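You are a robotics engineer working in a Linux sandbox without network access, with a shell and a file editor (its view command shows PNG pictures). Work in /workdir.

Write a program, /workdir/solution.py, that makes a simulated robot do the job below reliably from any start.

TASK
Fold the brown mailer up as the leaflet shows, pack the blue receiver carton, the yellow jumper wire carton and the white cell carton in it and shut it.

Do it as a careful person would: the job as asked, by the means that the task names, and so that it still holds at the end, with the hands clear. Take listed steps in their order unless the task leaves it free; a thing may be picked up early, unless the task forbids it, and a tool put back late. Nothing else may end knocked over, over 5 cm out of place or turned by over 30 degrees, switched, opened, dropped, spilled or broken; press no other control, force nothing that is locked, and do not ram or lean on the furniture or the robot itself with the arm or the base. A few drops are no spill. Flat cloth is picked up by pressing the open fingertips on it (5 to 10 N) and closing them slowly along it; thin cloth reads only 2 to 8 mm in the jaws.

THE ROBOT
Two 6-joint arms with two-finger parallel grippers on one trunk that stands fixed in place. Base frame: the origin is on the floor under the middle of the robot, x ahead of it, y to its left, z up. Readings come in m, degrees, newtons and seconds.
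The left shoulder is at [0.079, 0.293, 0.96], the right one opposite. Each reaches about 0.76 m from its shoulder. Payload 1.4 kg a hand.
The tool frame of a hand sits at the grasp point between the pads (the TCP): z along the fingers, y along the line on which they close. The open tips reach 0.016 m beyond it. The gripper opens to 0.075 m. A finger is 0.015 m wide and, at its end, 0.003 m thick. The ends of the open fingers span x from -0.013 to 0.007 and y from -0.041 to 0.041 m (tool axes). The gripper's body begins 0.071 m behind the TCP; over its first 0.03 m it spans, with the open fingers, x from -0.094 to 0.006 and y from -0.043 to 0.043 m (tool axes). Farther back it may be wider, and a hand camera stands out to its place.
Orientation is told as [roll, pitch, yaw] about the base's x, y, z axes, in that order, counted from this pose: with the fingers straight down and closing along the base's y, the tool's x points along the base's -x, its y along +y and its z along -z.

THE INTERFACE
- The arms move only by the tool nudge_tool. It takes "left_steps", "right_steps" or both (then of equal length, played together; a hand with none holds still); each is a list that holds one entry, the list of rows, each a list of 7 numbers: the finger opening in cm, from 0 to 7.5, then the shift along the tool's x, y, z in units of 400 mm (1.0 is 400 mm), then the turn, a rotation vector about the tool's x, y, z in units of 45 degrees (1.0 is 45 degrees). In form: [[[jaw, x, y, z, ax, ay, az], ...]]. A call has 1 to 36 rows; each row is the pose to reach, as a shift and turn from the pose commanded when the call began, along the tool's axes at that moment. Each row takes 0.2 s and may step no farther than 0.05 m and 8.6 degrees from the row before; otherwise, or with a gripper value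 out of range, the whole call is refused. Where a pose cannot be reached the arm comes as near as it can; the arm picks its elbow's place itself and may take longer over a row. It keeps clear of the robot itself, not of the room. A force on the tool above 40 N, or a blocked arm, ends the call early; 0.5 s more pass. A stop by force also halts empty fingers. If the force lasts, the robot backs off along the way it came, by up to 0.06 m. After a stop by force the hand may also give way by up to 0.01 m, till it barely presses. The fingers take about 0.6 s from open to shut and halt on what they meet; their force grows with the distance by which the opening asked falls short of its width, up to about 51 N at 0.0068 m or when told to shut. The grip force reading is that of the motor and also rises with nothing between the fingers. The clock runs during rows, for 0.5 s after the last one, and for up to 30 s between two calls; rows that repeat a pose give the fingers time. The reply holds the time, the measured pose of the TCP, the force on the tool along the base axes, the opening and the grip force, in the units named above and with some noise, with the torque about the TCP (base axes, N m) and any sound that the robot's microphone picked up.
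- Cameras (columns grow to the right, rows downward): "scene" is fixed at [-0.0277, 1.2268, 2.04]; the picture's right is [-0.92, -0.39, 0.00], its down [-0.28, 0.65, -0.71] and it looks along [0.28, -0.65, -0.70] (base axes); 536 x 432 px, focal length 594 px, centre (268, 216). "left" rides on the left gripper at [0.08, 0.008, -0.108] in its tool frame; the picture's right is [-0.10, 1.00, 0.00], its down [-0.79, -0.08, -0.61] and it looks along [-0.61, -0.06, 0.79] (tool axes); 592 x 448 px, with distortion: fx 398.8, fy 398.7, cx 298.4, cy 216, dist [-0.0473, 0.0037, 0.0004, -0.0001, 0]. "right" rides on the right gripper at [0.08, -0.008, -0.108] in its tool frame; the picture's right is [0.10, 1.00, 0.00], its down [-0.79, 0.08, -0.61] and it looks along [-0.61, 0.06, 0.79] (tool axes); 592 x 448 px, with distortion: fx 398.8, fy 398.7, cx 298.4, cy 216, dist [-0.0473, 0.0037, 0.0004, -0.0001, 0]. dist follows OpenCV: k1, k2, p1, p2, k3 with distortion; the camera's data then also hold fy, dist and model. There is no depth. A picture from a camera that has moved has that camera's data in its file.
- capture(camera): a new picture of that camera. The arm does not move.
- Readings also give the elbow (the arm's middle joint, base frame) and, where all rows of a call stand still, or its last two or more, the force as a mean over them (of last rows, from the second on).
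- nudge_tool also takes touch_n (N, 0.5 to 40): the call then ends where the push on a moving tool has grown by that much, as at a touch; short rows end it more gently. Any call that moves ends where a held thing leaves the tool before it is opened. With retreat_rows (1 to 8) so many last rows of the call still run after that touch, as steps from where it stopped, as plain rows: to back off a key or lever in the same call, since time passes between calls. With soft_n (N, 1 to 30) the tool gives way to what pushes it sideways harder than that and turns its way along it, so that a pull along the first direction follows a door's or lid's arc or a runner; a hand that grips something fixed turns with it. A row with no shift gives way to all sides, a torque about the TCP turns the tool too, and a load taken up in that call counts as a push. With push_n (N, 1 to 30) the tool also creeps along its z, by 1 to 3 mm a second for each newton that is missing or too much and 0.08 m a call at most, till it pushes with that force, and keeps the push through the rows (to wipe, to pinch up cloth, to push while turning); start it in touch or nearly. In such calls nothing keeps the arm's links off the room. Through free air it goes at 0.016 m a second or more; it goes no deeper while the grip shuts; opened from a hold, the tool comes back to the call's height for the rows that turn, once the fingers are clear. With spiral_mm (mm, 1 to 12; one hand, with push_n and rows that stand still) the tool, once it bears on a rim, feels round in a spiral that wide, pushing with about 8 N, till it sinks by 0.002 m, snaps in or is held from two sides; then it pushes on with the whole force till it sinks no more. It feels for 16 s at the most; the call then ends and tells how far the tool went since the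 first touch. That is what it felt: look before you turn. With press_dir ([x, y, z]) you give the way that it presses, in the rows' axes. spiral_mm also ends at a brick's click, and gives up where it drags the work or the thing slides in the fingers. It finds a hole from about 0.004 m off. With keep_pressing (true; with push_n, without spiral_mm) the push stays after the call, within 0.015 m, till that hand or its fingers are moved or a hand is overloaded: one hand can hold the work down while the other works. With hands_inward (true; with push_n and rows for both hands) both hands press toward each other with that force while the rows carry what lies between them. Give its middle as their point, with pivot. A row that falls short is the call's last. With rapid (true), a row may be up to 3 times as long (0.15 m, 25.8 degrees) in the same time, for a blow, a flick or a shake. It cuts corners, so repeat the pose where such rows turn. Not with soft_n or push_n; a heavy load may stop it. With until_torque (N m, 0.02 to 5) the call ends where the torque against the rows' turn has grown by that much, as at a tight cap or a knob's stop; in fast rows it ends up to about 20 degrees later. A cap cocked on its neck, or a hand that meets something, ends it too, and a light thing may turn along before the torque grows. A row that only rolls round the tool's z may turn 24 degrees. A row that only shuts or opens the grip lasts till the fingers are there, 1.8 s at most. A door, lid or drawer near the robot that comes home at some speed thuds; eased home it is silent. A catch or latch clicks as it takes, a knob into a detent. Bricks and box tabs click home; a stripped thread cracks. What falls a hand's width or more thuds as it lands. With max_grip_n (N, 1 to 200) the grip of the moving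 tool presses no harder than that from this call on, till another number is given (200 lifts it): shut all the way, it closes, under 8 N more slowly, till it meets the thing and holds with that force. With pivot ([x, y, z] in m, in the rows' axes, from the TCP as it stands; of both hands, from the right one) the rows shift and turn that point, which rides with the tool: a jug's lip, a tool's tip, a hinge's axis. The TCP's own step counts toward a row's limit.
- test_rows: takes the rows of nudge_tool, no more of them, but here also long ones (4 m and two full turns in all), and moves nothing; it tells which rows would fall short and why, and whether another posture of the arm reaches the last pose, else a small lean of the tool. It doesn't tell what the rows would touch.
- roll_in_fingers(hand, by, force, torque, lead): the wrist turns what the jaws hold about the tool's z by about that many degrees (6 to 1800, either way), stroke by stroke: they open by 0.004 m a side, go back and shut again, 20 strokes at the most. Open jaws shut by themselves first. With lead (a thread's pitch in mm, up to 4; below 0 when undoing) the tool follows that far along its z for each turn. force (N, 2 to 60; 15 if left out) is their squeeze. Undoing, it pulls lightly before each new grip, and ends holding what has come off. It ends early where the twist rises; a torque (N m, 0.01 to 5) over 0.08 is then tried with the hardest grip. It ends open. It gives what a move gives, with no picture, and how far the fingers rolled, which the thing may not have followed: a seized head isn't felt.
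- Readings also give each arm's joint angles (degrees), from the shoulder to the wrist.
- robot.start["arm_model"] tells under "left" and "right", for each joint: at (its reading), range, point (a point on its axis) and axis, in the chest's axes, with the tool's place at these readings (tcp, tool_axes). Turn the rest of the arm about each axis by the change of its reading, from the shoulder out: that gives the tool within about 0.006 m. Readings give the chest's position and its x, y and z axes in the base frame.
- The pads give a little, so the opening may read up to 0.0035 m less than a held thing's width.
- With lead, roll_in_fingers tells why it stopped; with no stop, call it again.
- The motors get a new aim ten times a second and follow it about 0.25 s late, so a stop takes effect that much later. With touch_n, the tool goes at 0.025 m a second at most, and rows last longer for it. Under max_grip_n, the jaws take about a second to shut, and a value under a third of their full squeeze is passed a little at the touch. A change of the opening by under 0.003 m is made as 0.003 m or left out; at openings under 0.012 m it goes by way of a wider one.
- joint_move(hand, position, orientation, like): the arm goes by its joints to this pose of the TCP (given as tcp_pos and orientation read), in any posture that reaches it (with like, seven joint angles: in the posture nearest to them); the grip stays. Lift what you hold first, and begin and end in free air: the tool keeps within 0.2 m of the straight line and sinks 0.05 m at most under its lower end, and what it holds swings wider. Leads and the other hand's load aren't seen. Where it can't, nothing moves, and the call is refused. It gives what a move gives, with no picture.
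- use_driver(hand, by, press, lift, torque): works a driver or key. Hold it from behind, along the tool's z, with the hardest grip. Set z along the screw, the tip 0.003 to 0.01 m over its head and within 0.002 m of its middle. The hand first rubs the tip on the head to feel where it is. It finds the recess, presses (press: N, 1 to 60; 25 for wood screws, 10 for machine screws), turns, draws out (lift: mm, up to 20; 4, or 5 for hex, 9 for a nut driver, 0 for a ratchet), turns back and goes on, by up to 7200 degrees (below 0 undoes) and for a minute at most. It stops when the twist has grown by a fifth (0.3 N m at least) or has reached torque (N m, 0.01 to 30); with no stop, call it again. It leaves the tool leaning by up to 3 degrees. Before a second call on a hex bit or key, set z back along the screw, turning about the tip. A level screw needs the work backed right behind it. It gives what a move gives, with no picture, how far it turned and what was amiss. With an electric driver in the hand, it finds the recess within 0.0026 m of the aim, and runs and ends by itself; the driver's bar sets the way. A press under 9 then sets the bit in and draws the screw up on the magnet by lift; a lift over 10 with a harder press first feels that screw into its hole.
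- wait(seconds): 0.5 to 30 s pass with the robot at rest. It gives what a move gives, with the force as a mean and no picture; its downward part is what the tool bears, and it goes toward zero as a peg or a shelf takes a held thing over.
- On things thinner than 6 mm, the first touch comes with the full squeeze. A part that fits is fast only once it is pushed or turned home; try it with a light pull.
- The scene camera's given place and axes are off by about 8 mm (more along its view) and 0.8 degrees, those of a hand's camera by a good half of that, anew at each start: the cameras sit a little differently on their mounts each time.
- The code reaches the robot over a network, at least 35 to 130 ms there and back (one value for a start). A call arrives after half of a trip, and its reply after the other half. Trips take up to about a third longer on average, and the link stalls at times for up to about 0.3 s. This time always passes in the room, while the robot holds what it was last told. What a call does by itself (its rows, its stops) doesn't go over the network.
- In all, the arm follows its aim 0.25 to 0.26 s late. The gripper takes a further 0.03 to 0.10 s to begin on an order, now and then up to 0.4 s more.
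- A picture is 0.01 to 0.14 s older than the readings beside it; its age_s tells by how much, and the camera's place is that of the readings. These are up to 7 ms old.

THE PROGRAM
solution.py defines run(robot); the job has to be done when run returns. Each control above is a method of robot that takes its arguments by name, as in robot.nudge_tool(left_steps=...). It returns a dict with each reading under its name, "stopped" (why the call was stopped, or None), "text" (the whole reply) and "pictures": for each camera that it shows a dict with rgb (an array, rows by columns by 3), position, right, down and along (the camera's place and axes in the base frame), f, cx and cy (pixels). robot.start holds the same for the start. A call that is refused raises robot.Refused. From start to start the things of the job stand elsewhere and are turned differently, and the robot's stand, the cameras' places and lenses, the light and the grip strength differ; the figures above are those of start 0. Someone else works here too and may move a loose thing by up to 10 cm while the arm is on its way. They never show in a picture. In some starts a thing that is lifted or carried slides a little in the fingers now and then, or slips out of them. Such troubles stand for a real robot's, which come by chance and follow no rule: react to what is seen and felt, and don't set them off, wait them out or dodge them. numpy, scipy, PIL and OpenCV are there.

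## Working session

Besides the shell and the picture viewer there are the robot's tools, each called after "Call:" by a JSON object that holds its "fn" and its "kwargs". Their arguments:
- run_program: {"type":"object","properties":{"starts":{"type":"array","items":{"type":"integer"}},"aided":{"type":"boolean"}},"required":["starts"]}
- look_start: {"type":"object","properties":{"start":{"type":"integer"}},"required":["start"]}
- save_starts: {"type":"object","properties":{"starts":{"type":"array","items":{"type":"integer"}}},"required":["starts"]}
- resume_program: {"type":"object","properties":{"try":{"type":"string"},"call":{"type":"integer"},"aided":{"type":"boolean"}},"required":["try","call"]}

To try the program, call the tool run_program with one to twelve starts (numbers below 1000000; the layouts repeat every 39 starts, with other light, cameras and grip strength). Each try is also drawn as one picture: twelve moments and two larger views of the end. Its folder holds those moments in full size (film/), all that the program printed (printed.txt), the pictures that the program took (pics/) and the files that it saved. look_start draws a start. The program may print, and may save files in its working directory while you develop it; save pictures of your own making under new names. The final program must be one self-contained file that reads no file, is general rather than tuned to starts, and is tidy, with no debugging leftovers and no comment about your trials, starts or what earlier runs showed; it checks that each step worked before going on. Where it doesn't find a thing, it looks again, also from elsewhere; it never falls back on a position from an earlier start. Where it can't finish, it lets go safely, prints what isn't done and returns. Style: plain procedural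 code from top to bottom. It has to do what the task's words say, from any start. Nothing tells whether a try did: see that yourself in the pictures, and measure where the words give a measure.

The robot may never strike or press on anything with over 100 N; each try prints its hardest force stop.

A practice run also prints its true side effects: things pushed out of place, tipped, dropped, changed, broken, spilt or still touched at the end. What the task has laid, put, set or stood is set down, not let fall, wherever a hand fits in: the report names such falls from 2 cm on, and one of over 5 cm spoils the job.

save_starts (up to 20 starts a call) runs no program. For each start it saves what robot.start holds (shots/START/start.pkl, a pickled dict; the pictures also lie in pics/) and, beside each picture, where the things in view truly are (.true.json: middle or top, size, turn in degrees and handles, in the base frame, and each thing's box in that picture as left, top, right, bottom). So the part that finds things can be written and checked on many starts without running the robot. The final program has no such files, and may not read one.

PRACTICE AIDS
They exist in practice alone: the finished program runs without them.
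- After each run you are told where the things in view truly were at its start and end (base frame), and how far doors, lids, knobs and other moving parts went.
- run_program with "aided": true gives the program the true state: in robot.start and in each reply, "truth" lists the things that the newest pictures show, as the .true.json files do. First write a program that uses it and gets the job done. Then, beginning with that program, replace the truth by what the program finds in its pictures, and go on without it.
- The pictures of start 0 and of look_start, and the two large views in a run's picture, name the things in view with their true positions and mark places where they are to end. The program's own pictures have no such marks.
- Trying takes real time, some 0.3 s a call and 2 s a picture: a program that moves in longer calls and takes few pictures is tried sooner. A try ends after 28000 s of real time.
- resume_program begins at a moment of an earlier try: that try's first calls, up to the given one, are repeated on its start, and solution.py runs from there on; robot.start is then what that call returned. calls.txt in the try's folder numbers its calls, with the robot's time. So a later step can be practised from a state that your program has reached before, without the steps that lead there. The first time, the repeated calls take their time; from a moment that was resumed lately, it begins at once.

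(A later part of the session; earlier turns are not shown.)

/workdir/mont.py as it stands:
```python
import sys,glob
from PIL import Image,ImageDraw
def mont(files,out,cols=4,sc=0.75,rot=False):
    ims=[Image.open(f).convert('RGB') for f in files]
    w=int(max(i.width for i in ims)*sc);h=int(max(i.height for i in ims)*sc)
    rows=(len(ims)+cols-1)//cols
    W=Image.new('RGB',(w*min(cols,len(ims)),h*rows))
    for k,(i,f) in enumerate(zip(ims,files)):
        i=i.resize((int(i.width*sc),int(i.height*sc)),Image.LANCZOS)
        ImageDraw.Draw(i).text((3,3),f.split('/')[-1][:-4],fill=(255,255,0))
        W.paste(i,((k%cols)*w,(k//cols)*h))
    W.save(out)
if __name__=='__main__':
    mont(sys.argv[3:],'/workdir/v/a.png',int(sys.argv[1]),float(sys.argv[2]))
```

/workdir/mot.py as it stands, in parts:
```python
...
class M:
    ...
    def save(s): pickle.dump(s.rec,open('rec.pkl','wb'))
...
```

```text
truly, parts that move: brown mailer left back ear turns from 90 (shut) to 0 (open) degrees: 0 at the start, -27.9 to 151.7 on the way, 89.5 at the end; brown mailer back wall turns from 90 (shut) to 0 (open) degrees: -0 at the start, -0 to 146.9 on the way, 91 at the end; brown mailer left outer wall turns from 90 (shut) to 0 (open) degrees: -0 at the start, -0 to 90.4 on the way, 89.6 at the end; brown mailer left wall top turns from 90 (shut) to 0 (open) degrees: -0 at the start, -0.1 to 99.4 on the way, 90.5 at the end; brown mailer left lid wing turns from 90 (shut) to 0 (open) degrees: 0 at the start, -1.5 to 159.3 on the way, 95.4 at the end; brown mailer lid turns from 90 (shut) to 0 (open) degrees: -0 at the start, -3.9 to 91.5 on the way, 91.4 at the end; brown mailer left inner wall turns from 90 (shut) to 0 (open) degrees: -0 at the start, -0 to 108.3 on the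 way, 88.8 at the end; brown mailer front wall turns from 90 (shut) to 0 (open) degrees: 0 at the start, 0 to 138.9 on the way, 89.4 at the end
The mailer is folded, packed and shut.

start 502: the program ran to its end; ended at 1865 s after 839 calls; force stops 0; side effects: none; picture: runs/151_start502/film.png
truly, at the start (base frame, m): brown mailer middle [0.46, 0.268, 0.741], turned -42.0 degrees; blue receiver carton middle [0.493, -0.103, 0.748], turned -109.0 degrees; brown mailer inside top [0.463, 0.271, 0.743], turned -42.0 degrees; yellow jumper wire carton middle [0.509, 0.05, 0.748], turned -167.0 degrees; white cell carton middle [0.297, -0.104, 0.749], turned 77.0 degrees; brown mailer left front ear middle [0.321, 0.28, 0.741], turned to -0.0 degrees (shut 90.0, open 0.0); brown mailer left outer wall middle [0.369, 0.35, 0.741], turned to -0.0 degrees (shut 90.0, open 0.0); brown mailer left wall top middle [0.344, 0.373, 0.741], turned to 0.0 degrees (shut 90.0, open 0.0); brown mailer left inner wall middle [0.318, 0.396, 0.741], turned to 0.0 degrees (shut 90.0, open 0.0); brown mailer front wall middle [0.403, 0.204, 0.741], turned to 0.0 degrees (shut 90.0, open 0.0); brown mailer left back ear middle [0.434, 0.405, 0.741], turned to 0.0 degrees (shut 90.0, open 0.0); brown mailer back wall middle [0.518, 0.331, 0.741], turned to -0.0 degrees (shut 90.0, open 0.0); brown mailer right front ear middle [0.487, 0.131, 0.741], turned to -0.0 degrees (shut 90.0, open 0.0); steel parts dish middle [0.13, -0.62, 0.781], turned 180.0 degrees; brown mailer right outer wall middle [0.551, 0.185, 0.741], turned to -0.0 degrees (shut 90.0, open 0.0); brown mailer left lid wing middle [0.498, 0.462, 0.741], turned to 0.0 degrees (shut 90.0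, open 0.0)
truly, at the end (base frame, m): brown mailer middle [0.434, 0.15, 0.741], turned -86.0 degrees; brown mailer left wall top middle [0.427, 0.237, 0.805], turned to 87.2 degrees (shut 90.0, open 0.0); brown mailer left outer wall middle [0.427, 0.24, 0.773], turned to 89.6 degrees (shut 90.0, open 0.0); brown mailer left lid wing middle [0.429, 0.228, 0.779], turned to 91.1 degrees (shut 90.0, open 0.0); brown mailer front wall middle [0.379, 0.145, 0.773], turned to 89.4 degrees (shut 90.0, open 0.0); brown mailer tuck flap middle [0.382, 0.146, 0.772], turned to 88.2 degrees (shut 90.0, open 0.0); brown mailer lid middle [0.434, 0.15, 0.802], turned to 91.4 degrees (shut 90.0, open 0.0); steel parts dish middle [0.13, -0.62, 0.781], turned 180.0 degrees; brown mailer back wall middle [0.487, 0.154, 0.773], turned to 91.0 degrees (shut 90.0, open 0.0); brown mailer right wall top middle [0.44, 0.062, 0.805], turned to 80.7 degrees (shut 90.0, open 0.0); brown mailer right inner wall middle [0.44, 0.066, 0.775], turned to 98.5 degrees (shut 90.0, open 0.0); brown mailer right outer wall middle [0.44, 0.059, 0.773], turned to 89.6 degrees (shut 90.0, open 0.0); top left desk drawer middle [0.001, -0.406, 0.618], slid to 0.0 (shut 0.0, open 0.33)
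truly, parts that move: brown mailer left front ear turns from 90 (shut) to 0 (open) degrees: -0 at the start, -4.4 to 150 on the way, 89.5 at the end; brown mailer left outer wall turns from 90 (shut) to 0 (open) degrees: -0 at the start, -0 to 90.4 on the way, 89.6 at the end; brown mailer left wall top turns from 90 (shut) to 0 (open) degrees: 0 at the start, -0.1 to 99.4 on the way, 87.2 at the end; brown mailer left inner wall turns from 90 (shut) to 0 (open) degrees: 0 at the start, -0.1 to 111.2 on the way, 92.2 at the end; brown mailer front wall turns from 90 (shut) to 0 (open) degrees: 0 at the start, 0 to 137 on the way, 89.4 at the end; brown mailer left back ear turns from 90 (shut) to 0 (open) degrees: 0 at the start, -27.9 to 153.3 on the way, 89.5 at the end; brown mailer back wall turns from 90 (shut) to 0 (open) degrees: -0 at the start, -0 to 146.9 on the way, 91 at the end; brown mailer right front ear turns from 90 (shut) to 0 (open) degrees: -0 at the start, -4.4 to 147.1 on the way, 89.5 at the end
The mailer is folded, packed and shut.

start 503: the program ran to its end; ended at 1708 s after 750 calls; force stops 0; side effects: none; picture: runs/151_start503/film.png
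truly, at the start (base frame, m): brown mailer middle [0.348, 0.152, 0.741], turned -116.0 degrees; blue receiver carton middle [0.457, -0.095, 0.748], turned 84.0 degrees; brown mailer inside top [0.352, 0.15, 0.743], turned -116.0 degrees; yellow jumper wire carton middle [0.317, -0.097, 0.748], turned 73.0 degrees; white cell carton middle [0.314, -0.166, 0.749], turned 109.0 degrees; brown mailer front wall middle [0.272, 0.189, 0.741], turned to 0.0 degrees (shut 90.0, open 0.0); brown mailer right inner wall middle [0.265, -0.021, 0.741], turned to 0.0 degrees (shut 90.0, open 0.0); brown mailer right lid wing middle [0.456, -0.015, 0.741], turned to 0.0 degrees (shut 90.0, open 0.0); brown mailer right back ear middle [0.375, 0.015, 0.741], turned to 0.0 degrees (shut 90.0, open 0.0); brown mailer right wall top middle [0.28, 0.01, 0.741], turned to 0.0 degrees (shut 90.0, open 0.0); brown mailer right front ear middle [0.224, 0.088, 0.741], turned to -0.0 degrees (shut 90.0, open 0.0); brown mailer right outer wall middle [0.295, 0.041, 0.741], turned to -0.0 degrees (shut 90.0, open 0.0); brown mailer left front ear middle [0.321, 0.288, 0.741], turned to -0.0 degrees (shut 90.0, open 0.0); brown mailer back wall middle [0.425, 0.114, 0.741], turned to -0.0 degrees (shut 90.0, open 0.0); brown mailer left outer wall middle [0.402, 0.262, 0.741], turned to -0.0 degrees (shut 90.0, open 0.0); brown mailer left wall top middle [0.417, 0.293, 0.741], turned to 0.0 degrees (shut 90.0, open 0.0)
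truly, at the end (base frame, m): brown mailer left wall top middle [0.437, 0.238, 0.804], turned to 91.3 degrees (shut 90.0, open 0.0); brown mailer left outer wall middle [0.437, 0.241, 0.773], turned to 89.6 degrees (shut 90.0, open 0.0); brown mailer left lid wing middle [0.439, 0.229, 0.779], turned to 91.5 degrees (shut 90.0, open 0.0); brown mailer front wall middle [0.386, 0.148, 0.773], turned to 89.4 degrees (shut 90.0, open 0.0); brown mailer tuck flap middle [0.389, 0.148, 0.772], turned to 88.2 degrees (shut 90.0, open 0.0); brown mailer lid middle [0.44, 0.15, 0.802], turned to 91.4 degrees (shut 90.0, open 0.0); brown mailer back wall middle [0.493, 0.152, 0.773], turned to 91.0 degrees (shut 90.0, open 0.0); brown mailer right wall top middle [0.443, 0.062, 0.805], turned to 81.6 degrees (shut 90.0, open 0.0); brown mailer right inner wall middle [0.443, 0.066, 0.775], turned to 97.7 degrees (shut 90.0, open 0.0); brown mailer right outer wall middle [0.443, 0.059, 0.773], turned to 89.6 degrees (shut 90.0, open 0.0)
truly, parts that move: brown mailer front wall turns from 90 (shut) to 0 (open) degrees: 0 at the start, 0 to 138.9 on the way, 89.4 at the end; brown mailer right inner wall turns from 90 (shut) to 0 (open) degrees: 0 at the start, -0.1 to 109.1 on the way, 97.7 at the end; brown mailer right lid wing turns from 90 (shut) to 0 (open) degrees: 0 at the start, -0.7 to 155.4 on the way, 92.8 at the end; brown mailer right back ear turns from 90 (shut) to 0 (open) degrees: 0 at the start, -27.9 to 165.7 on the way, 89.6 at the end; brown mailer right wall top turns from 90 (shut) to 0 (open) degrees: 0 at the start, 0 to 98.2 on the way, 81.6 at the end; brown mailer right front ear turns from 90 (shut) to 0 (open) degrees: -0 at the start, -8.2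 to 146.5 on the way, 89.5 at the end; brown mailer right outer wall turns from 90 (shut) to 0 (open) degrees: -0 at the start, -0 to 90.4 on the way, 89.6 at the end; brown mailer left front ear turns from 90 (shut) to 0 (open) degrees: -0 at the start, -8.2 to 150.3 on the way, 89.5 at the end
The mailer is folded, packed and shut.

start 504: the program ran to its end; ended at 1877 s after 850 calls; force stops 0; side effects: none; picture: runs/151_start504/film.png
truly, at the start (base frame, m): brown mailer middle [0.432, 0.184, 0.741], turned -17.0 degrees; blue receiver carton middle [0.517, -0.032, 0.748], turned -130.0 degrees; brown mailer inside top [0.433, 0.188, 0.743], turned -17.0 degrees; yellow jumper wire carton middle [0.317, -0.008, 0.748], turned -25.0 degrees; white cell carton middle [0.384, -0.201, 0.749], turned 136.0 degrees; brown mailer left back ear middle [0.351, 0.298, 0.741], turned to 0.0 degrees (shut 90.0, open 0.0); brown mailer left outer wall middle [0.315, 0.221, 0.741], turned to -0.0 degrees (shut 90.0, open 0.0); brown mailer left wall top middle [0.282, 0.231, 0.741], turned to 0.0 degrees (shut 90.0, open 0.0); brown mailer back wall middle [0.458, 0.266, 0.741], turned to -0.0 degrees (shut 90.0, open 0.0); brown mailer left inner wall middle [0.249, 0.242, 0.741], turned to 0.0 degrees (shut 90.0, open 0.0); brown mailer left front ear middle [0.3, 0.137, 0.741], turned to -0.0 degrees (shut 90.0, open 0.0); brown mailer left lid wing middle [0.385, 0.377, 0.741], turned to 0.0 degrees (shut 90.0, open 0.0); brown mailer front wall middle [0.406, 0.103, 0.741], turned to 0.0 degrees (shut 90.0, open 0.0); brown mailer lid middle [0.483, 0.346, 0.741], turned to -0.0 degrees (shut 90.0, open 0.0); brown mailer right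 back ear middle [0.563, 0.231, 0.741], turned to 0.0 degrees (shut 90.0, open 0.0); brown mailer right outer wall middle [0.549, 0.147, 0.741], turned to -0.0 degrees (shut 90.0, open 0.0)
truly, at the end (base frame, m): brown mailer middle [0.439, 0.151, 0.741], turned -88.0 degrees; brown mailer left wall top middle [0.436, 0.239, 0.804], turned to 90.9 degrees (shut 90.0, open 0.0); brown mailer left outer wall middle [0.436, 0.242, 0.773], turned to 89.6 degrees (shut 90.0, open 0.0); brown mailer left lid wing middle [0.438, 0.23, 0.779], turned to 91.2 degrees (shut 90.0, open 0.0); brown mailer front wall middle [0.385, 0.149, 0.773], turned to 89.4 degrees (shut 90.0, open 0.0); brown mailer tuck flap middle [0.388, 0.149, 0.772], turned to 88.2 degrees (shut 90.0, open 0.0); brown mailer lid middle [0.44, 0.151, 0.802], turned to 91.4 degrees (shut 90.0, open 0.0); brown mailer back wall middle [0.493, 0.153, 0.773], turned to 91.0 degrees (shut 90.0, open 0.0); brown mailer right wall top middle [0.442, 0.064, 0.805], turned to 81.1 degrees (shut 90.0, open 0.0); brown mailer right inner wall middle [0.442, 0.067, 0.775], turned to 98.2 degrees (shut 90.0, open 0.0); steel parts dish middle [0.08, -0.67, 0.781], turned 180.0 degrees; brown mailer right outer wall middle [0.442, 0.06, 0.773], turned to 89.6 degrees (shut 90.0, open 0.0)
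truly, parts that move: brown mailer left back ear turns from 90 (shut) to 0 (open) degrees: 0 at the start, -32.4 to 150 on the way, 89.5 at the end; brown mailer left outer wall turns from 90 (shut) to 0 (open) degrees: -0 at the start, -0 to 90.4 on the way, 89.6 at the end; brown mailer left wall top turns from 90 (shut) to 0 (open) degrees: 0 at the start, -0.1 to 99.4 on the way, 90.9 at the end; brown mailer back wall turns from 90 (shut) to 0 (open) degrees: -0 at the start, -0 to 148 on the way, 91 at the end; brown mailer left inner wall turns from 90 (shut) to 0 (open) degrees: 0 at the start, 0 to 109 on the way, 88.5 at the end; brown mailer left front ear turns from 90 (shut) to 0 (open) degrees: -0 at the start, -6 to 152.2 on the way, 89.5 at the end; brown mailer left lid wing turns from 90 (shut) to 0 (open) degrees: 0 at the start, -1.4 to 153.4 on the way, 91.2 at the end; brown mailer front wall turns from 90 (shut) to 0 (open) degrees: 0 at the start, 0 to 137.8 on the way, 89.4 at the end
The mailer is folded, packed and shut.

start 505: the program ran to its end; ended at 1669 s after 748 calls; force stops 0; side effects: none; picture: runs/151_start505/film.png
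truly, at the start (base frame, m): brown mailer middle [0.538, 0.155, 0.741], turned 36.0 degrees; blue receiver carton middle [0.428, -0.185, 0.748], turned 85.0 degrees; brown mailer inside top [0.536, 0.158, 0.743], turned 36.0 degrees; yellow jumper wire carton middle [0.359, -0.086, 0.748], turned 82.0 degrees; white cell carton middle [0.568, -0.068, 0.749], turned -105.0 degrees; brown mailer left back ear middle [0.399, 0.157, 0.741], turned to 0.0 degrees (shut 90.0, open 0.0); brown mailer left inner wall middle [0.384, 0.041, 0.741], turned to 0.0 degrees (shut 90.0, open 0.0); brown mailer left lid wing middle [0.355, 0.23, 0.741], turned to 0.0 degrees (shut 90.0, open 0.0); brown mailer left wall top middle [0.411, 0.061, 0.741], turned to 0.0 degrees (shut 90.0, open 0.0); brown mailer left outer wall middle [0.439, 0.082, 0.741], turned to -0.0 degrees (shut 90.0, open 0.0); brown mailer back wall middle [0.487, 0.224, 0.741], turned to -0.0 degrees (shut 90.0, open 0.0); brown mailer lid middle [0.438, 0.291, 0.741], turned to 0.0 degrees (shut 90.0, open 0.0); brown mailer left front ear middle [0.498, 0.021, 0.741], turned to -0.0 degrees (shut 90.0, open 0.0); brown mailer tuck flap middle [0.39, 0.356, 0.741], turned to -0.0 degrees (shut 90.0, open 0.0); brown mailer front wall middle [0.589, 0.086, 0.741], turned to 0.0 degrees (shut 90.0, open 0.0); brown mailer right lid wing middle [0.52, 0.352, 0.741], turned to 0.0 degrees (shut 90.0, open 0.0)
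truly, at the end (base frame, m): brown mailer left wall top middle [0.428, 0.238, 0.805], turned to 84.7 degrees (shut 90.0, open 0.0); brown mailer left outer wall middle [0.428, 0.242, 0.773], turned to 89.6 degrees (shut 90.0, open 0.0); brown mailer left lid wing middle [0.43, 0.23, 0.779], turned to 89.1 degrees (shut 90.0, open 0.0); brown mailer left inner wall middle [0.428, 0.234, 0.774], turned to 94.6 degrees (shut 90.0, open 0.0); brown mailer front wall middle [0.38, 0.147, 0.773], turned to 89.4 degrees (shut 90.0, open 0.0); brown mailer tuck flap middle [0.383, 0.147, 0.772], turned to 88.2 degrees (shut 90.0, open 0.0); brown mailer lid middle [0.435, 0.151, 0.802], turned to 91.4 degrees (shut 90.0, open 0.0); wing nut middle [0.18, -0.652, 0.784], turned 180.0 degrees; brown mailer back wall middle [0.488, 0.155, 0.773], turned to 91.0 degrees (shut 90.0, open 0.0); steel parts dish middle [0.18, -0.67, 0.781], turned 180.0 degrees; nut middle [0.2, -0.688, 0.778], turned -170.0 degrees; brown mailer right wall top middle [0.441, 0.063, 0.805], turned to 80.7 degrees (shut 90.0, open 0.0); nut middle [0.16, -0.69, 0.778], turned -140.0 degrees; brown mailer right inner wall middle [0.441, 0.067, 0.775], turned to 98.6 degrees (shut 90.0, open 0.0); brown mailer right outer wall middle [0.441, 0.06, 0.773], turned to 89.6 degrees (shut 90.0, open 0.0); top left desk drawer middle [0.051, -0.456, 0.618], slid to 0.0 (shut 0.0, open 0.33)
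truly, parts that move: brown mailer left back ear turns from 90 (shut) to 0 (open) degrees: 0 at the start, -26.7 to 151.4 on the way, 89.5 at the end; brown mailer left inner wall turns from 90 (shut) to 0 (open) degrees: 0 at the start, 0 to 110.6 on the way, 94.6 at the end; brown mailer left lid wing turns from 90 (shut) to 0 (open) degrees: 0 at the start, -1.3 to 149.4 on the way, 89.1 at the end; brown mailer left wall top turns from 90 (shut) to 0 (open) degrees: 0 at the start, 0 to 99 on the way, 84.7 at the end; brown mailer left outer wall turns from 90 (shut) to 0 (open) degrees: -0 at the start, -0 to 90.4 on the way, 89.6 at the end; brown mailer back wall turns from 90 (shut) to 0 (open) degrees: -0 at the start, -0.1 to 146 on the way, 91 at the end; brown mailer lid turns from 90 (shut) to 0 (open) degrees: 0 at the start, -4.2 to 91.5 on the way, 91.4 at the end; brown mailer left front ear turns from 90 (shut) to 0 (open) degrees: -0 at the start, -4.2 to 144.8 on the way, 89.5 at the end
The mailer is folded, packed and shut.

start 506: the program ran to its end; ended at 1134 s after 459 calls; force stops 0; side effects: none; picture: runs/151_start506/film.png
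truly, at the start (base frame, m): brown mailer middle [0.36, 0.259, 0.741], turned -134.0 degrees; blue receiver carton middle [0.337, -0.15, 0.748], turned -7.0 degrees; brown mailer inside top [0.363, 0.256, 0.743], turned -134.0 degrees; yellow jumper wire carton middle [0.418, -0.12, 0.748], turned -122.0 degrees; white cell carton middle [0.444, -0.029, 0.749], turned 32.0 degrees; brown mailer front wall middle [0.299, 0.319, 0.741], turned to 0.0 degrees (shut 90.0, open 0.0); brown mailer right outer wall middle [0.274, 0.172, 0.741], turned to -0.0 degrees (shut 90.0, open 0.0); brown mailer right front ear middle [0.222, 0.238, 0.741], turned to -0.0 degrees (shut 90.0, open 0.0); brown mailer back wall middle [0.421, 0.199, 0.741], turned to -0.0 degrees (shut 90.0, open 0.0); brown mailer right wall top middle [0.25, 0.147, 0.741], turned to 0.0 degrees (shut 90.0, open 0.0); brown mailer right back ear middle [0.342, 0.121, 0.741], turned to 0.0 degrees (shut 90.0, open 0.0); brown mailer right inner wall middle [0.226, 0.122, 0.741], turned to 0.0 degrees (shut 90.0, open 0.0); brown mailer left front ear middle [0.377, 0.398, 0.741], turned to -0.0 degrees (shut 90.0, open 0.0); brown mailer left outer wall middle [0.445, 0.347, 0.741], turned to -0.0 degrees (shut 90.0, open 0.0); brown mailer right lid wing middle [0.41, 0.067, 0.741], turned to 0.0 degrees (shut 90.0, open 0.0); brown mailer left back ear middle [0.498, 0.28, 0.741], turned to 0.0 degrees (shut 90.0, open 0.0)
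truly, at the end (base frame, m): brown mailer middle [0.42, 0.101, 0.741], turned -91.0 degrees; blue receiver carton middle [0.337, -0.15, 0.748], turned -7.0 degrees; brown mailer inside top [0.424, 0.101, 0.743], turned -91.0 degrees; yellow jumper wire carton middle [0.442, -0.148, 0.748], turned -124.0 degrees; white cell carton middle [0.551, -0.152, 0.749], turned 20.0 degrees; brown mailer left front ear middle [0.367, 0.213, 0.772], turned to -0.7 degrees (shut 90.0, open 0.0); brown mailer left inner wall middle [0.423, 0.293, 0.742], turned to 0.3 degrees (shut 90.0, open 0.0); brown mailer left wall top middle [0.423, 0.258, 0.742], turned to 0.6 degrees (shut 90.0, open 0.0); brown mailer left lid wing middle [0.479, 0.203, 0.857], turned to -1.3 degrees (shut 90.0, open 0.0); brown mailer left outer wall middle [0.422, 0.224, 0.742], turned to 0.2 degrees (shut 90.0, open 0.0); brown mailer front wall middle [0.366, 0.102, 0.773], turned to 88.5 degrees (shut 90.0, open 0.0); brown mailer left back ear middle [0.488, 0.209, 0.771], turned to -27.6 degrees (shut 90.0, open 0.0); brown mailer tuck flap middle [0.48, 0.1, 0.937], turned to 0.3 degrees (shut 90.0, open 0.0); brown mailer lid middle [0.477, 0.1, 0.857], turned to -0.6 degrees (shut 90.0, open 0.0); steel parts dish middle [0.08, -0.62, 0.781], turned 180.0 degrees; brown mailer back wall middle [0.475, 0.1, 0.773], turned to 88.8 degrees (shut 90.0, open 0.0)
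truly, parts that move: brown mailer front wall turns from 90 (shut) to 0 (open) degrees: 0 at the start, 0 to 136.5 on the way, 88.5 at the end; brown mailer right outer wall turns from 90 (shut) to 0 (open) degrees: -0 at the start, -0 to 90.4 on the way, 89.6 at the end; brown mailer right front ear turns from 90 (shut) to 0 (open) degrees: -0 at the start, -3.6 to 145.9 on the way, 89.5 at the end; brown mailer back wall turns from 90 (shut) to 0 (open) degrees: -0 at the start, -0 to 148.8 on the way, 88.8 at the end; brown mailer right wall top turns from 90 (shut) to 0 (open) degrees: 0 at the start, 0 to 98.1 on the way, 84.1 at the end; brown mailer right back ear turns from 90 (shut) to 0 (open) degrees: 0 at the start, -35.7 to 158.7 on the way, 89.5 at the end; brown mailer right inner wall turns from 90 (shut) to 0 (open) degrees: 0 at the start, -0.1 to 109.4 on the way, 95.2 at the end; brown mailer left front ear turns from 90 (shut) to 0 (open) degrees: -0 at the start, -3.6 to 0.3 on the way, -0.7 at the end
Stopped: the mailer's panel 'back ear-' doesn't stay folded. Not done: fold the left side; pack the cartons; fold the lid's wings and tuck; shut the lid; park the hands.

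start 507: the program ran to its end; ended at 1701 s after 767 calls; force stops 0; side effects: none; picture: runs/151_start507/film.png
truly, at the start (base frame, m): brown mailer middle [0.346, 0.169, 0.741], turned -72.0 degrees; blue receiver carton middle [0.528, -0.089, 0.748], turned 163.0 degrees; brown mailer inside top [0.35, 0.171, 0.743], turned -72.0 degrees; yellow jumper wire carton middle [0.264, -0.093, 0.748], turned -56.0 degrees; white cell carton middle [0.419, -0.162, 0.749], turned 62.0 degrees; brown mailer back wall middle [0.428, 0.195, 0.741], turned to -0.0 degrees (shut 90.0, open 0.0); brown mailer front wall middle [0.265, 0.143, 0.741], turned to 0.0 degrees (shut 90.0, open 0.0); brown mailer right outer wall middle [0.383, 0.053, 0.741], turned to -0.0 degrees (shut 90.0, open 0.0); brown mailer right back ear middle [0.46, 0.089, 0.741], turned to 0.0 degrees (shut 90.0, open 0.0); brown mailer left outer wall middle [0.309, 0.286, 0.741], turned to -0.0 degrees (shut 90.0, open 0.0); brown mailer left back ear middle [0.392, 0.301, 0.741], turned to 0.0 degrees (shut 90.0, open 0.0); brown mailer right front ear middle [0.3, 0.038, 0.741], turned to -0.0 degrees (shut 90.0, open 0.0); brown mailer right wall top middle [0.394, 0.019, 0.741], turned to 0.0 degrees (shut 90.0, open 0.0); brown mailer lid middle [0.507, 0.221, 0.741], turned to -0.0 degrees (shut 90.0, open 0.0); brown mailer left front ear middle [0.232, 0.25, 0.741], turned to -0.0 degrees (shut 90.0, open 0.0); brown mailer left wall top middle [0.298, 0.319, 0.741], turned to 0.0 degrees (shut 90.0, open 0.0)
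truly, at the end (base frame, m): brown mailer left wall top middle [0.434, 0.239, 0.805], turned to 90.0 degrees (shut 90.0, open 0.0); brown mailer left outer wall middle [0.434, 0.242, 0.773], turned to 89.6 degrees (shut 90.0, open 0.0); brown mailer left lid wing middle [0.436, 0.229, 0.779], turned to 92.9 degrees (shut 90.0, open 0.0); brown mailer front wall middle [0.384, 0.149, 0.773], turned to 89.4 degrees (shut 90.0, open 0.0); brown mailer tuck flap middle [0.387, 0.149, 0.772], turned to 88.2 degrees (shut 90.0, open 0.0); brown mailer lid middle [0.438, 0.151, 0.802], turned to 91.4 degrees (shut 90.0, open 0.0); brown mailer back wall middle [0.491, 0.154, 0.773], turned to 91.0 degrees (shut 90.0, open 0.0); brown mailer right wall top middle [0.442, 0.064, 0.805], turned to 80.3 degrees (shut 90.0, open 0.0); brown mailer right inner wall middle [0.442, 0.067, 0.775], turned to 98.9 degrees (shut 90.0, open 0.0); brown mailer right outer wall middle [0.442, 0.06, 0.773], turned to 89.6 degrees (shut 90.0, open 0.0); top left desk drawer middle [-0.049, -0.406, 0.618], slid to 0.0 (shut 0.0, open 0.33)
truly, parts that move: brown mailer back wall turns from 90 (shut) to 0 (open) degrees: -0 at the start, -0 to 147.2 on the way, 91 at the end; brown mailer front wall turns from 90 (shut) to 0 (open) degrees: 0 at the start, 0 to 138 on the way, 89.4 at the end; brown mailer right outer wall turns from 90 (shut) to 0 (open) degrees: -0 at the start, -1.2 to 90.4 on the way, 89.6 at the end; brown mailer right back ear turns from 90 (shut) to 0 (open) degrees: 0 at the start, -28.5 to 159.6 on the way, 90 at the end; brown mailer left outer wall turns from 90 (shut) to 0 (open) degrees: -0 at the start, -0 to 90.4 on the way, 89.6 at the end; brown mailer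 left back ear turns from 90 (shut) to 0 (open) degrees: 0 at the start, -28.5 to 150.2 on the way, 89.5 at the end; brown mailer right front ear turns from 90 (shut) to 0 (open) degrees: -0 at the start, -6.3 to 147.8 on the way, 89.5 at the end; brown mailer right wall top turns from 90 (shut) to 0 (open) degrees: 0 at the start, 0 to 98 on the way, 80.3 at the end
The mailer is folded, packed and shut.

start 508: the program ran to its end; ended at 1837 s after 820 calls; force stops 0; side effects: none; picture: runs/151_start508/film.png
truly, at the start (base frame, m): brown mailer middle [0.479, 0.162, 0.741], turned -154.0 degrees; blue receiver carton middle [0.353, -0.124, 0.748], turned -116.0 degrees; brown mailer inside top [0.481, 0.158, 0.743], turned -154.0 degrees; yellow jumper wire carton middle [0.319, -0.046, 0.748], turned -89.0 degrees; white cell carton middle [0.675, -0.135, 0.749], turned 18.0 degrees; brown mailer right front ear middle [0.342, 0.189, 0.741], turned to -0.0 degrees (shut 90.0, open 0.0); brown mailer front wall middle [0.442, 0.238, 0.741], turned to 0.0 degrees (shut 90.0, open 0.0); brown mailer right outer wall middle [0.368, 0.108, 0.741], turned to -0.0 degrees (shut 90.0, open 0.0); brown mailer right wall top middle [0.337, 0.093, 0.741], turned to 0.0 degrees (shut 90.0, open 0.0); brown mailer right inner wall middle [0.306, 0.079, 0.741], turned to 0.0 degrees (shut 90.0, open 0.0); brown mailer left front ear middle [0.543, 0.286, 0.741], turned to -0.0 degrees (shut 90.0, open 0.0); brown mailer right back ear middle [0.415, 0.038, 0.741], turned to 0.0 degrees (shut 90.0, open 0.0); brown mailer back wall middle [0.516, 0.084, 0.741], turned to -0.0 degrees (shut 90.0, open 0.0); brown mailer left outer wall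 middle [0.589, 0.215, 0.741], turned to -0.0 degrees (shut 90.0, open 0.0); brown mailer left wall top middle [0.621, 0.23, 0.741], turned to 0.0 degrees (shut 90.0, open 0.0); brown mailer right lid wing middle [0.46, -0.036, 0.741], turned to 0.0 degrees (shut 90.0, open 0.0)
truly, at the end (base frame, m): brown mailer middle [0.437, 0.153, 0.741], turned -87.0 degrees; brown mailer left wall top middle [0.432, 0.241, 0.805], turned to 83.3 degrees (shut 90.0, open 0.0); brown mailer left outer wall middle [0.432, 0.244, 0.773], turned to 89.6 degrees (shut 90.0, open 0.0); brown mailer left lid wing middle [0.434, 0.233, 0.779], turned to 89.1 degrees (shut 90.0, open 0.0); brown mailer left inner wall middle [0.432, 0.237, 0.774], turned to 96.0 degrees (shut 90.0, open 0.0); brown mailer front wall middle [0.383, 0.15, 0.773], turned to 89.4 degrees (shut 90.0, open 0.0); brown mailer tuck flap middle [0.386, 0.15, 0.772], turned to 88.1 degrees (shut 90.0, open 0.0); brown mailer lid middle [0.438, 0.153, 0.802], turned to 91.4 degrees (shut 90.0, open 0.0); steel parts dish middle [0.13, -0.62, 0.781], turned 180.0 degrees; nut middle [0.15, -0.638, 0.778], turned -170.0 degrees; brown mailer back wall middle [0.49, 0.156, 0.773], turned to 91.0 degrees (shut 90.0, open 0.0); brown mailer right wall top middle [0.442, 0.066, 0.805], turned to 85.5 degrees (shut 90.0, open 0.0); brown mailer right inner wall middle [0.442, 0.069, 0.774], turned to 93.8 degrees (shut 90.0, open 0.0); brown mailer right outer wall middle [0.442, 0.062, 0.773], turned to 89.6 degrees (shut 90.0, open 0.0); top left desk drawer middle [0.001, -0.406, 0.618], slid to 0.0 (shut 0.0, open 0.33)
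truly, parts that move: brown mailer right front ear turns from 90 (shut) to 0 (open) degrees: -0 at the start, -1.1 to 149.1 on the way, 89.5 at the end; brown mailer front wall turns from 90 (shut) to 0 (open) degrees: 0 at the start, 0 to 137.5 on the way, 89.4 at the end; brown mailer right outer wall turns from 90 (shut) to 0 (open) degrees: -0 at the start, -0 to 90.4 on the way, 89.6 at the end; brown mailer right wall top turns from 90 (shut) to 0 (open) degrees: 0 at the start, -0.1 to 98.7 on the way, 85.5 at the end; brown mailer right inner wall turns from 90 (shut) to 0 (open) degrees: 0 at the start, 0 to 99 on the way, 93.8 at the end; brown mailer left front ear turns from 90 (shut) to 0 (open) degrees: -0 at the start, -5.3 to 151.4 on the way, 89.5 at the end; brown mailer right back ear turns from 90 (shut) to 0 (open) degrees: 0 at the start, -27.9 to 160.5 on the way, 89.8 at the end; brown mailer back wall turns from 90 (shut) to 0 (open) degrees: -0 at the start, -0 to 146.9 on the way, 91 at the end
The mailer is folded, packed and shut.

start 509: the program ran to its end; ended at 1888 s after 875 calls; force stops 0; side effects: none; picture: runs/151_start509/film.png
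truly, at the start (base frame, m): brown mailer middle [0.432, 0.118, 0.741], turned -93.0 degrees; blue receiver carton middle [0.301, -0.089, 0.748], turned 82.0 degrees; brown mailer inside top [0.436, 0.118, 0.743], turned -93.0 degrees; yellow jumper wire carton middle [0.376, -0.183, 0.748], turned 23.0 degrees; white cell carton middle [0.542, -0.108, 0.749], turned 130.0 degrees; brown mailer front wall middle [0.347, 0.122, 0.741], turned to 0.0 degrees (shut 90.0, open 0.0); brown mailer left front ear middle [0.354, 0.233, 0.741], turned to -0.0 degrees (shut 90.0, open 0.0); brown mailer right front ear middle [0.343, 0.011, 0.741], turned to -0.0 degrees (shut 90.0, open 0.0); brown mailer right inner wall middle [0.423, -0.073, 0.741], turned to 0.0 degrees (shut 90.0, open 0.0); brown mailer right wall top middle [0.424, -0.039, 0.741], turned to 0.0 degrees (shut 90.0, open 0.0); brown mailer left outer wall middle [0.438, 0.24, 0.741], turned to -0.0 degrees (shut 90.0, open 0.0); brown mailer right outer wall middle [0.426, -0.004, 0.741], turned to -0.0 degrees (shut 90.0, open 0.0); brown mailer left wall top middle [0.44, 0.275, 0.741], turned to 0.0 degrees (shut 90.0, open 0.0); brown mailer back wall middle [0.518, 0.114, 0.741], turned to -0.0 degrees (shut 90.0, open 0.0); brown mailer left inner wall middle [0.442, 0.309, 0.741], turned to 0.0 degrees (shut 90.0, open 0.0); brown mailer left back ear middle [0.522, 0.225, 0.741], turned to 0.0 degrees (shut 90.0, open 0.0)
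truly, at the end (base frame, m): brown mailer middle [0.438, 0.149, 0.741], turned -88.0 degrees; brown mailer left wall top middle [0.434, 0.237, 0.805], turned to 83.1 degrees (shut 90.0, open 0.0); brown mailer left outer wall middle [0.434, 0.24, 0.773], turned to 89.6 degrees (shut 90.0, open 0.0); brown mailer left inner wall middle [0.434, 0.233, 0.774], turned to 96.2 degrees (shut 90.0, open 0.0); brown mailer left lid wing middle [0.436, 0.228, 0.779], turned to 91.8 degrees (shut 90.0, open 0.0); brown mailer front wall middle [0.384, 0.147, 0.773], turned to 89.4 degrees (shut 90.0, open 0.0); brown mailer tuck flap middle [0.387, 0.147, 0.772], turned to 88.2 degrees (shut 90.0, open 0.0); brown mailer lid middle [0.438, 0.149, 0.802], turned to 91.3 degrees (shut 90.0, open 0.0); brown mailer back wall middle [0.491, 0.152, 0.773], turned to 91.0 degrees (shut 90.0, open 0.0); steel parts dish middle [0.13, -0.67, 0.781], turned 180.0 degrees; brown mailer right wall top middle [0.442, 0.062, 0.805], turned to 81.1 degrees (shut 90.0, open 0.0); brown mailer right inner wall middle [0.441, 0.066, 0.775], turned to 98.2 degrees (shut 90.0, open 0.0); brown mailer right outer wall middle [0.442, 0.058, 0.773], turned to 89.6 degrees (shut 90.0, open 0.0); top left desk drawer middle [0.001, -0.456, 0.618], slid to 0.0 (shut 0.0, open 0.33)
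truly, parts that move: brown mailer front wall turns from 90 (shut) to 0 (open) degrees: 0 at the start, 0 to 138 on the way, 89.4 at the end; brown mailer left front ear turns from 90 (shut) to 0 (open) degrees: -0 at the start, -6.4 to 148.6 on the way, 89.5 at the end; brown mailer right front ear turns from 90 (shut) to 0 (open) degrees: -0 at the start, -6.4 to 146.2 on the way, 89.5 at the end; brown mailer right inner wall turns from 90 (shut) to 0 (open) degrees: 0 at the start, 0 to 109.7 on the way, 98.2 at the end; brown mailer right wall top turns from 90 (shut) to 0 (open) degrees: 0 at the start, 0 to 98.7 on the way, 81.1 at the end; brown mailer left outer wall turns from 90 (shut) to 0 (open) degrees: -0 at the start, -0 to 90.4 on the way, 89.6 at the end; brown mailer right outer wall turns from 90 (shut) to 0 (open) degrees: -0 at the start, -0.2 to 90.4 on the way, 89.6 at the end; brown mailer left wall top turns from 90 (shut) to 0 (open) degrees: 0 at the start, 0 to 99.5 on the way, 83.1 at the end
The mailer is folded, packed and shut.

start 510: the program ran to its end; ended at 1581 s after 714 calls; force stops 0; side effects: none; picture: runs/151_start510/film.png
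truly, at the start (base frame, m): brown mailer middle [0.361, 0.19, 0.741], turned -123.0 degrees; blue receiver carton middle [0.285, -0.14, 0.748], turned -12.0 degrees; brown mailer inside top [0.364, 0.188, 0.743], turned -123.0 degrees; yellow jumper wire carton middle [0.604, -0.128, 0.748], turned -73.0 degrees; white cell carton middle [0.42, -0.143, 0.749], turned 0.0 degrees; brown mailer right inner wall middle [0.256, 0.029, 0.741], turned to 0.0 degrees (shut 90.0, open 0.0); brown mailer front wall middle [0.289, 0.236, 0.741], turned to 0.0 degrees (shut 90.0, open 0.0); brown mailer right front ear middle [0.229, 0.143, 0.741], turned to -0.0 degrees (shut 90.0, open 0.0); brown mailer right back ear middle [0.37, 0.051, 0.741], turned to 0.0 degrees (shut 90.0, open 0.0); brown mailer right lid wing middle [0.447, 0.011, 0.741], turned to 0.0 degrees (shut 90.0, open 0.0); brown mailer right wall top middle [0.275, 0.058, 0.741], turned to 0.0 degrees (shut 90.0, open 0.0); brown mailer right outer wall middle [0.294, 0.087, 0.741], turned to -0.0 degrees (shut 90.0, open 0.0); brown mailer back wall middle [0.432, 0.143, 0.741], turned to -0.0 degrees (shut 90.0, open 0.0); brown mailer left front ear middle [0.351, 0.329, 0.741], turned to -0.0 degrees (shut 90.0, open 0.0); brown mailer left outer wall middle [0.428, 0.292, 0.741], turned to -0.0 degrees (shut 90.0, open 0.0); brown mailer left back ear middle [0.492, 0.237, 0.741], turned to 0.0 degrees (shut 90.0, open 0.0)
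truly, at the end (base frame, m): brown mailer middle [0.433, 0.149, 0.741], turned -89.0 degrees; brown mailer left wall top middle [0.432, 0.237, 0.805], turned to 89.7 degrees (shut 90.0, open 0.0); brown mailer left outer wall middle [0.432, 0.24, 0.773], turned to 89.6 degrees (shut 90.0, open 0.0); brown mailer left lid wing middle [0.433, 0.226, 0.779], turned to 95.6 degrees (shut 90.0, open 0.0); brown mailer front wall middle [0.379, 0.148, 0.773], turned to 89.4 degrees (shut 90.0, open 0.0); brown mailer tuck flap middle [0.382, 0.148, 0.772], turned to 88.2 degrees (shut 90.0, open 0.0); brown mailer lid middle [0.433, 0.149, 0.802], turned to 91.4 degrees (shut 90.0, open 0.0); brown mailer back wall middle [0.486, 0.15, 0.773], turned to 91.0 degrees (shut 90.0, open 0.0); brown mailer right wall top middle [0.434, 0.061, 0.805], turned to 85.8 degrees (shut 90.0, open 0.0); brown mailer right inner wall middle [0.434, 0.065, 0.774], turned to 94.1 degrees (shut 90.0, open 0.0); brown mailer right outer wall middle [0.434, 0.058, 0.773], turned to 89.6 degrees (shut 90.0, open 0.0); top left desk drawer middle [-0.049, -0.406, 0.618], slid to 0.0 (shut 0.0, open 0.33)
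truly, parts that move: brown mailer right inner wall turns from 90 (shut) to 0 (open) degrees: 0 at the start, -0.1 to 110.1 on the way, 94.1 at the end; brown mailer front wall turns from 90 (shut) to 0 (open) degrees: 0 at the start, 0 to 138.9 on the way, 89.4 at the end; brown mailer right front ear turns from 90 (shut) to 0 (open) degrees: -0 at the start, -8.2 to 149.5 on the way, 89.5 at the end; brown mailer right back ear turns from 90 (shut) to 0 (open) degrees: 0 at the start, -27.9 to 163.6 on the way, 89.7 at the end; brown mailer right lid wing turns from 90 (shut) to 0 (open) degrees: 0 at the start, -0.4 to 154.1 on the way, 92 at the end; brown mailer right wall top turns from 90 (shut) to 0 (open) degrees: 0 at the start, 0 to 98.9 on the way, 85.8 at the end; brown mailer right outer wall turns from 90 (shut) to 0 (open) degrees: -0 at the start, -0 to 90.4 on the way, 89.6 at the end; brown mailer back wall turns from 90 (shut) to 0 (open) degrees: -0 at the start, -0 to 147.1 on the way, 91 at the end
The mailer is folded, packed and shut.
```

```bash
cd /workdir; python3 - <<'EOF'
import glob,os
from PIL import Image,ImageDraw
key=lambda f:int(os.path.basename(f).split('_')[0])
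W=Image.new('RGB',(6*260,4*197))
for k,s in enumerate(range(499,511)):
    fs=sorted(glob.glob(f'runs/151_start{s}/pics/*_left.png'),key=key)
    for j,f in enumerate(fs[-2:]):
        i=Image.open(f).convert('RGB').crop((100,0,470,280)).resize((260,197),Image.LANCZOS); ImageDraw.Draw(i).text((3,3),f'{s} {os.path.basename(f)}',fill=(255,255,0))
        W.paste(i,(((k%3)*2+j)*260,(k//3)*197))
W.save('v/b.png')
fs=sorted(glob.glob('runs/151_start506/pics/*.png'),key=key)[-12:]
print(fs)
from mont import mont
mont(fs,'v/a.png',4,0.65)
EOF
grep -n "back ear" -B3 -A3 src/e_sides.py | head -120
```

```text
['runs/151_start506/pics/386_right.png', 'runs/151_start506/pics/387_scene.png', 'runs/151_start506/pics/397_left.png', 'runs/151_start506/pics/398_scene.png', 'runs/151_start506/pics/421_left.png', 'runs/151_start506/pics/422_scene.png', 'runs/151_start506/pics/446_left.png', 'runs/151_start506/pics/447_scene.png', 'runs/151_start506/pics/471_left.png', 'runs/151_start506/pics/472_scene.png', 'runs/151_start506/pics/495_left.png', 'runs/151_start506/pics/496_scene.png']
2-# Here the lid points ahead.
3-
4-HOLDS = {"right": ((0.435, 0.155, 0.066), (0.44, 0.15, 0.044)), "left": ((0.42, 0.10, 0.044), (0.44, 0.15, 0.044))}
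5:ROLLED = {"front ear": 89.5, "back ear": 89.5, "outer": 89.6, "top": 84.0, "inner": 96.0}
6-
7-
8-def way_on(hand, bench, direction):
--
42-
43-
44-def fold_back_ear(hand):
45:    """Folds the back ear in from the side, under the wing."""
46-    def stage(angle):
47-        height = np.interp(angle, (0, 80), (0.02, 0.03))
48-        give = 0.001 if world["rolled"] else np.interp(angle, (-10, 25, 70, 120), (0.006, 0.003, 0.004, 0.009))
--
53-    bench = held_for(hand)
54-    beside(hand)
55-    fold_flap(hand, stage, [backed_off(stage(-35)[0], 0.07), stage(-35)[0]], 149 if world["rolled"] else 168)
56:    world["angles"]["back ear" + SIGN[hand]] = 92.0
57-
58-
59-def fold_front_ear(hand):
--
287-
288-def fold_side(hand):
289-    sign = SIGN[hand]
290:    work(hand, fold_back_ear, ("back ear" + sign, "back"), 68)
291:    work(hand, fold_front_ear, ("front ear" + sign, "back ear" + sign, "back"), 68)
292-    checkpoint("ears" + sign)
293-    if not world["rolled"]:
294-        work(hand, right_back_wall, ("back",), 81)
```

View /workdir/v/a.png

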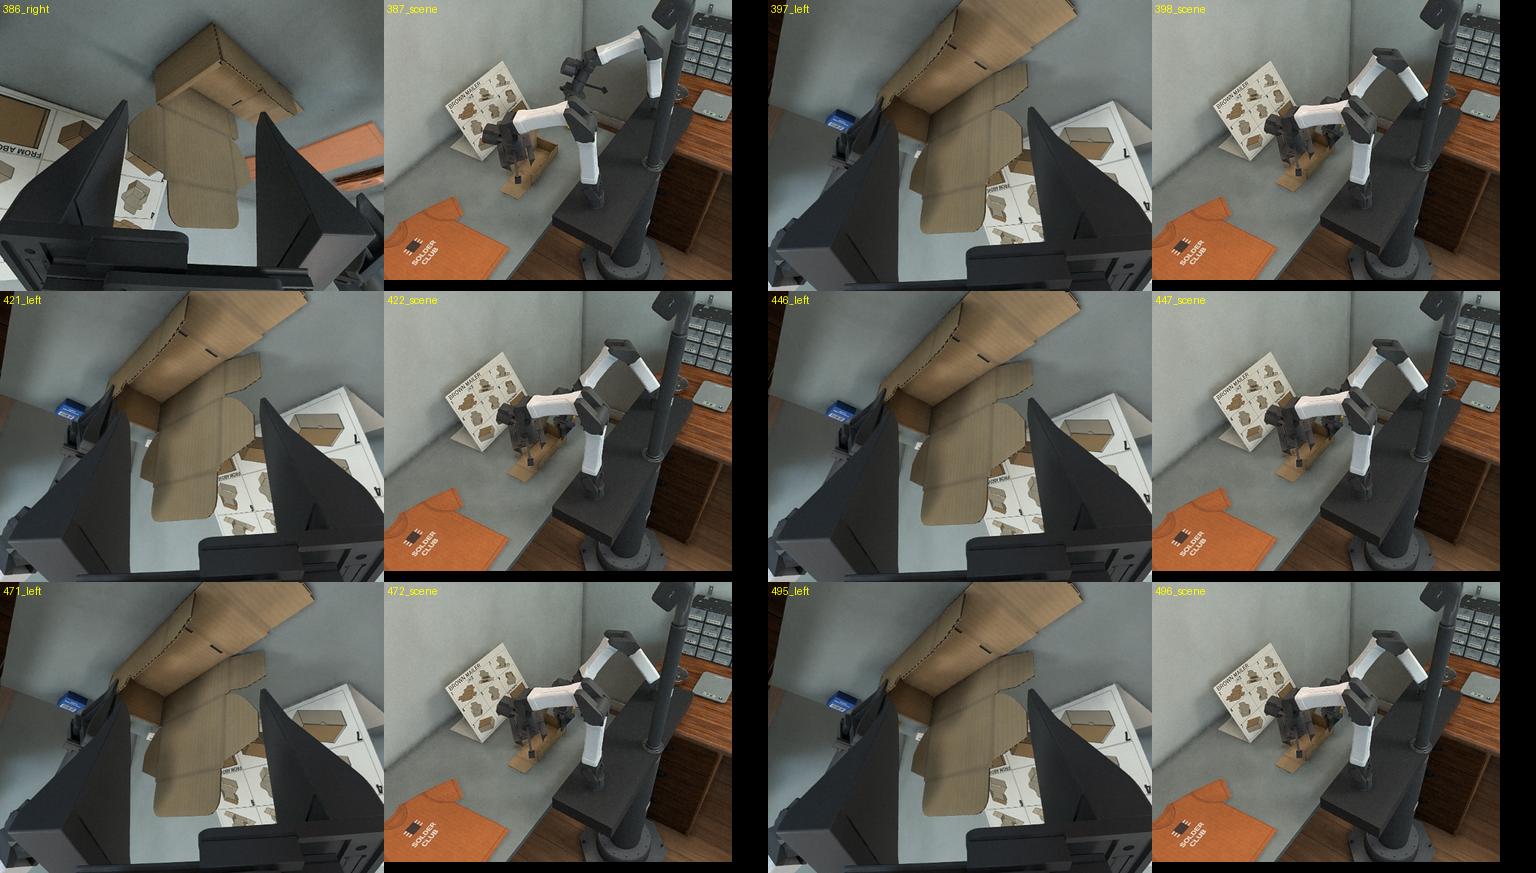

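View /workdir/v/b.png

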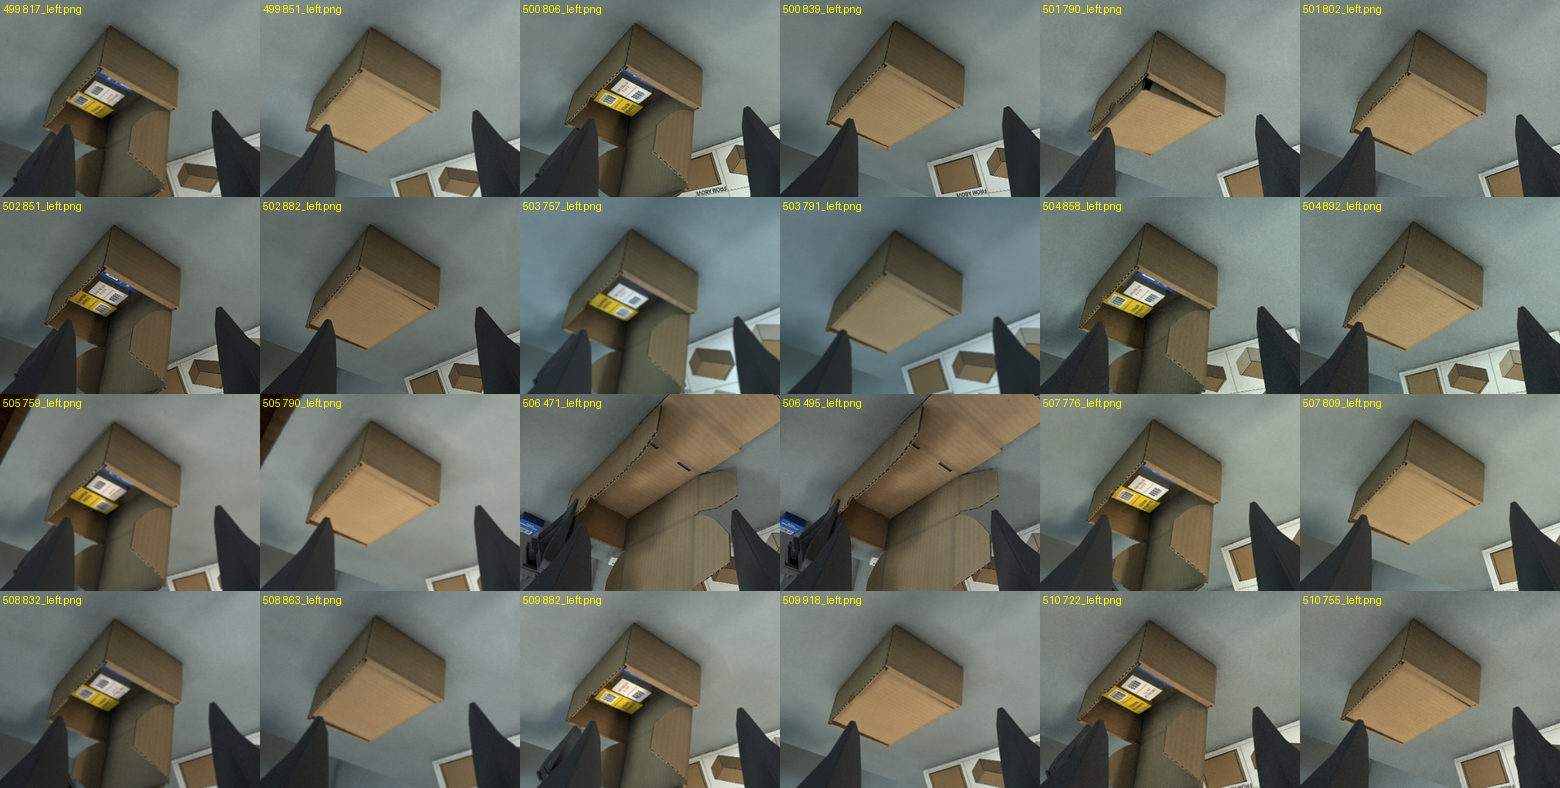

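```bash
cd /workdir && python3 - <<'EOF'
import glob,os
from PIL import Image,ImageDraw
key=lambda f:int(os.path.basename(f).split('_')[0])
S=[(150,490),(150,495),(151,501),(151,503),(151,505),(151,508)]
W=Image.new('RGB',(6*296,2*224))
for k,(r,s) in enumerate(S):
    fs=sorted(glob.glob(f'runs/{r}_start{s}/pics/*_right.png'),key=key)
    for j,f in enumerate((fs[-5],fs[-1])):
        i=Image.open(f).convert('RGB').resize((296,224),Image.LANCZOS); ImageDraw.Draw(i).text((3,3),f'{s} {os.path.basename(f)}',fill=(255,255,0))
        W.paste(i,(k*296,j*224))
W.save('v/a.png')
EOF
cmp solution.py final_v4.py && cmp solution.py runs/151_start510/solution.py && echo "delivered file is the tested one"; grep -nE "open\(|pickle|truth|imwrite|\blog\(|checkpoint|trace\(|mark\(" solution.py; grep -n "^import\|^from" solution.py
```

```text
delivered file is the tested one
519:    return np.log(cv2.GaussianBlur(view["rgb"].astype(np.float32), (0, 0), blur) + 4).transpose(2, 0, 1)
1:import re
2:from contextlib import suppress
3:from functools import lru_cache
4:from itertools import permutations
6:import numpy as np
7:import cv2
8:from scipy.ndimage import map_coordinates
9:from scipy.optimize import least_squares
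10:from scipy.spatial import ConvexHull
11:from scipy.spatial.distance import cdist
12:from scipy.spatial.transform import Rotation
```

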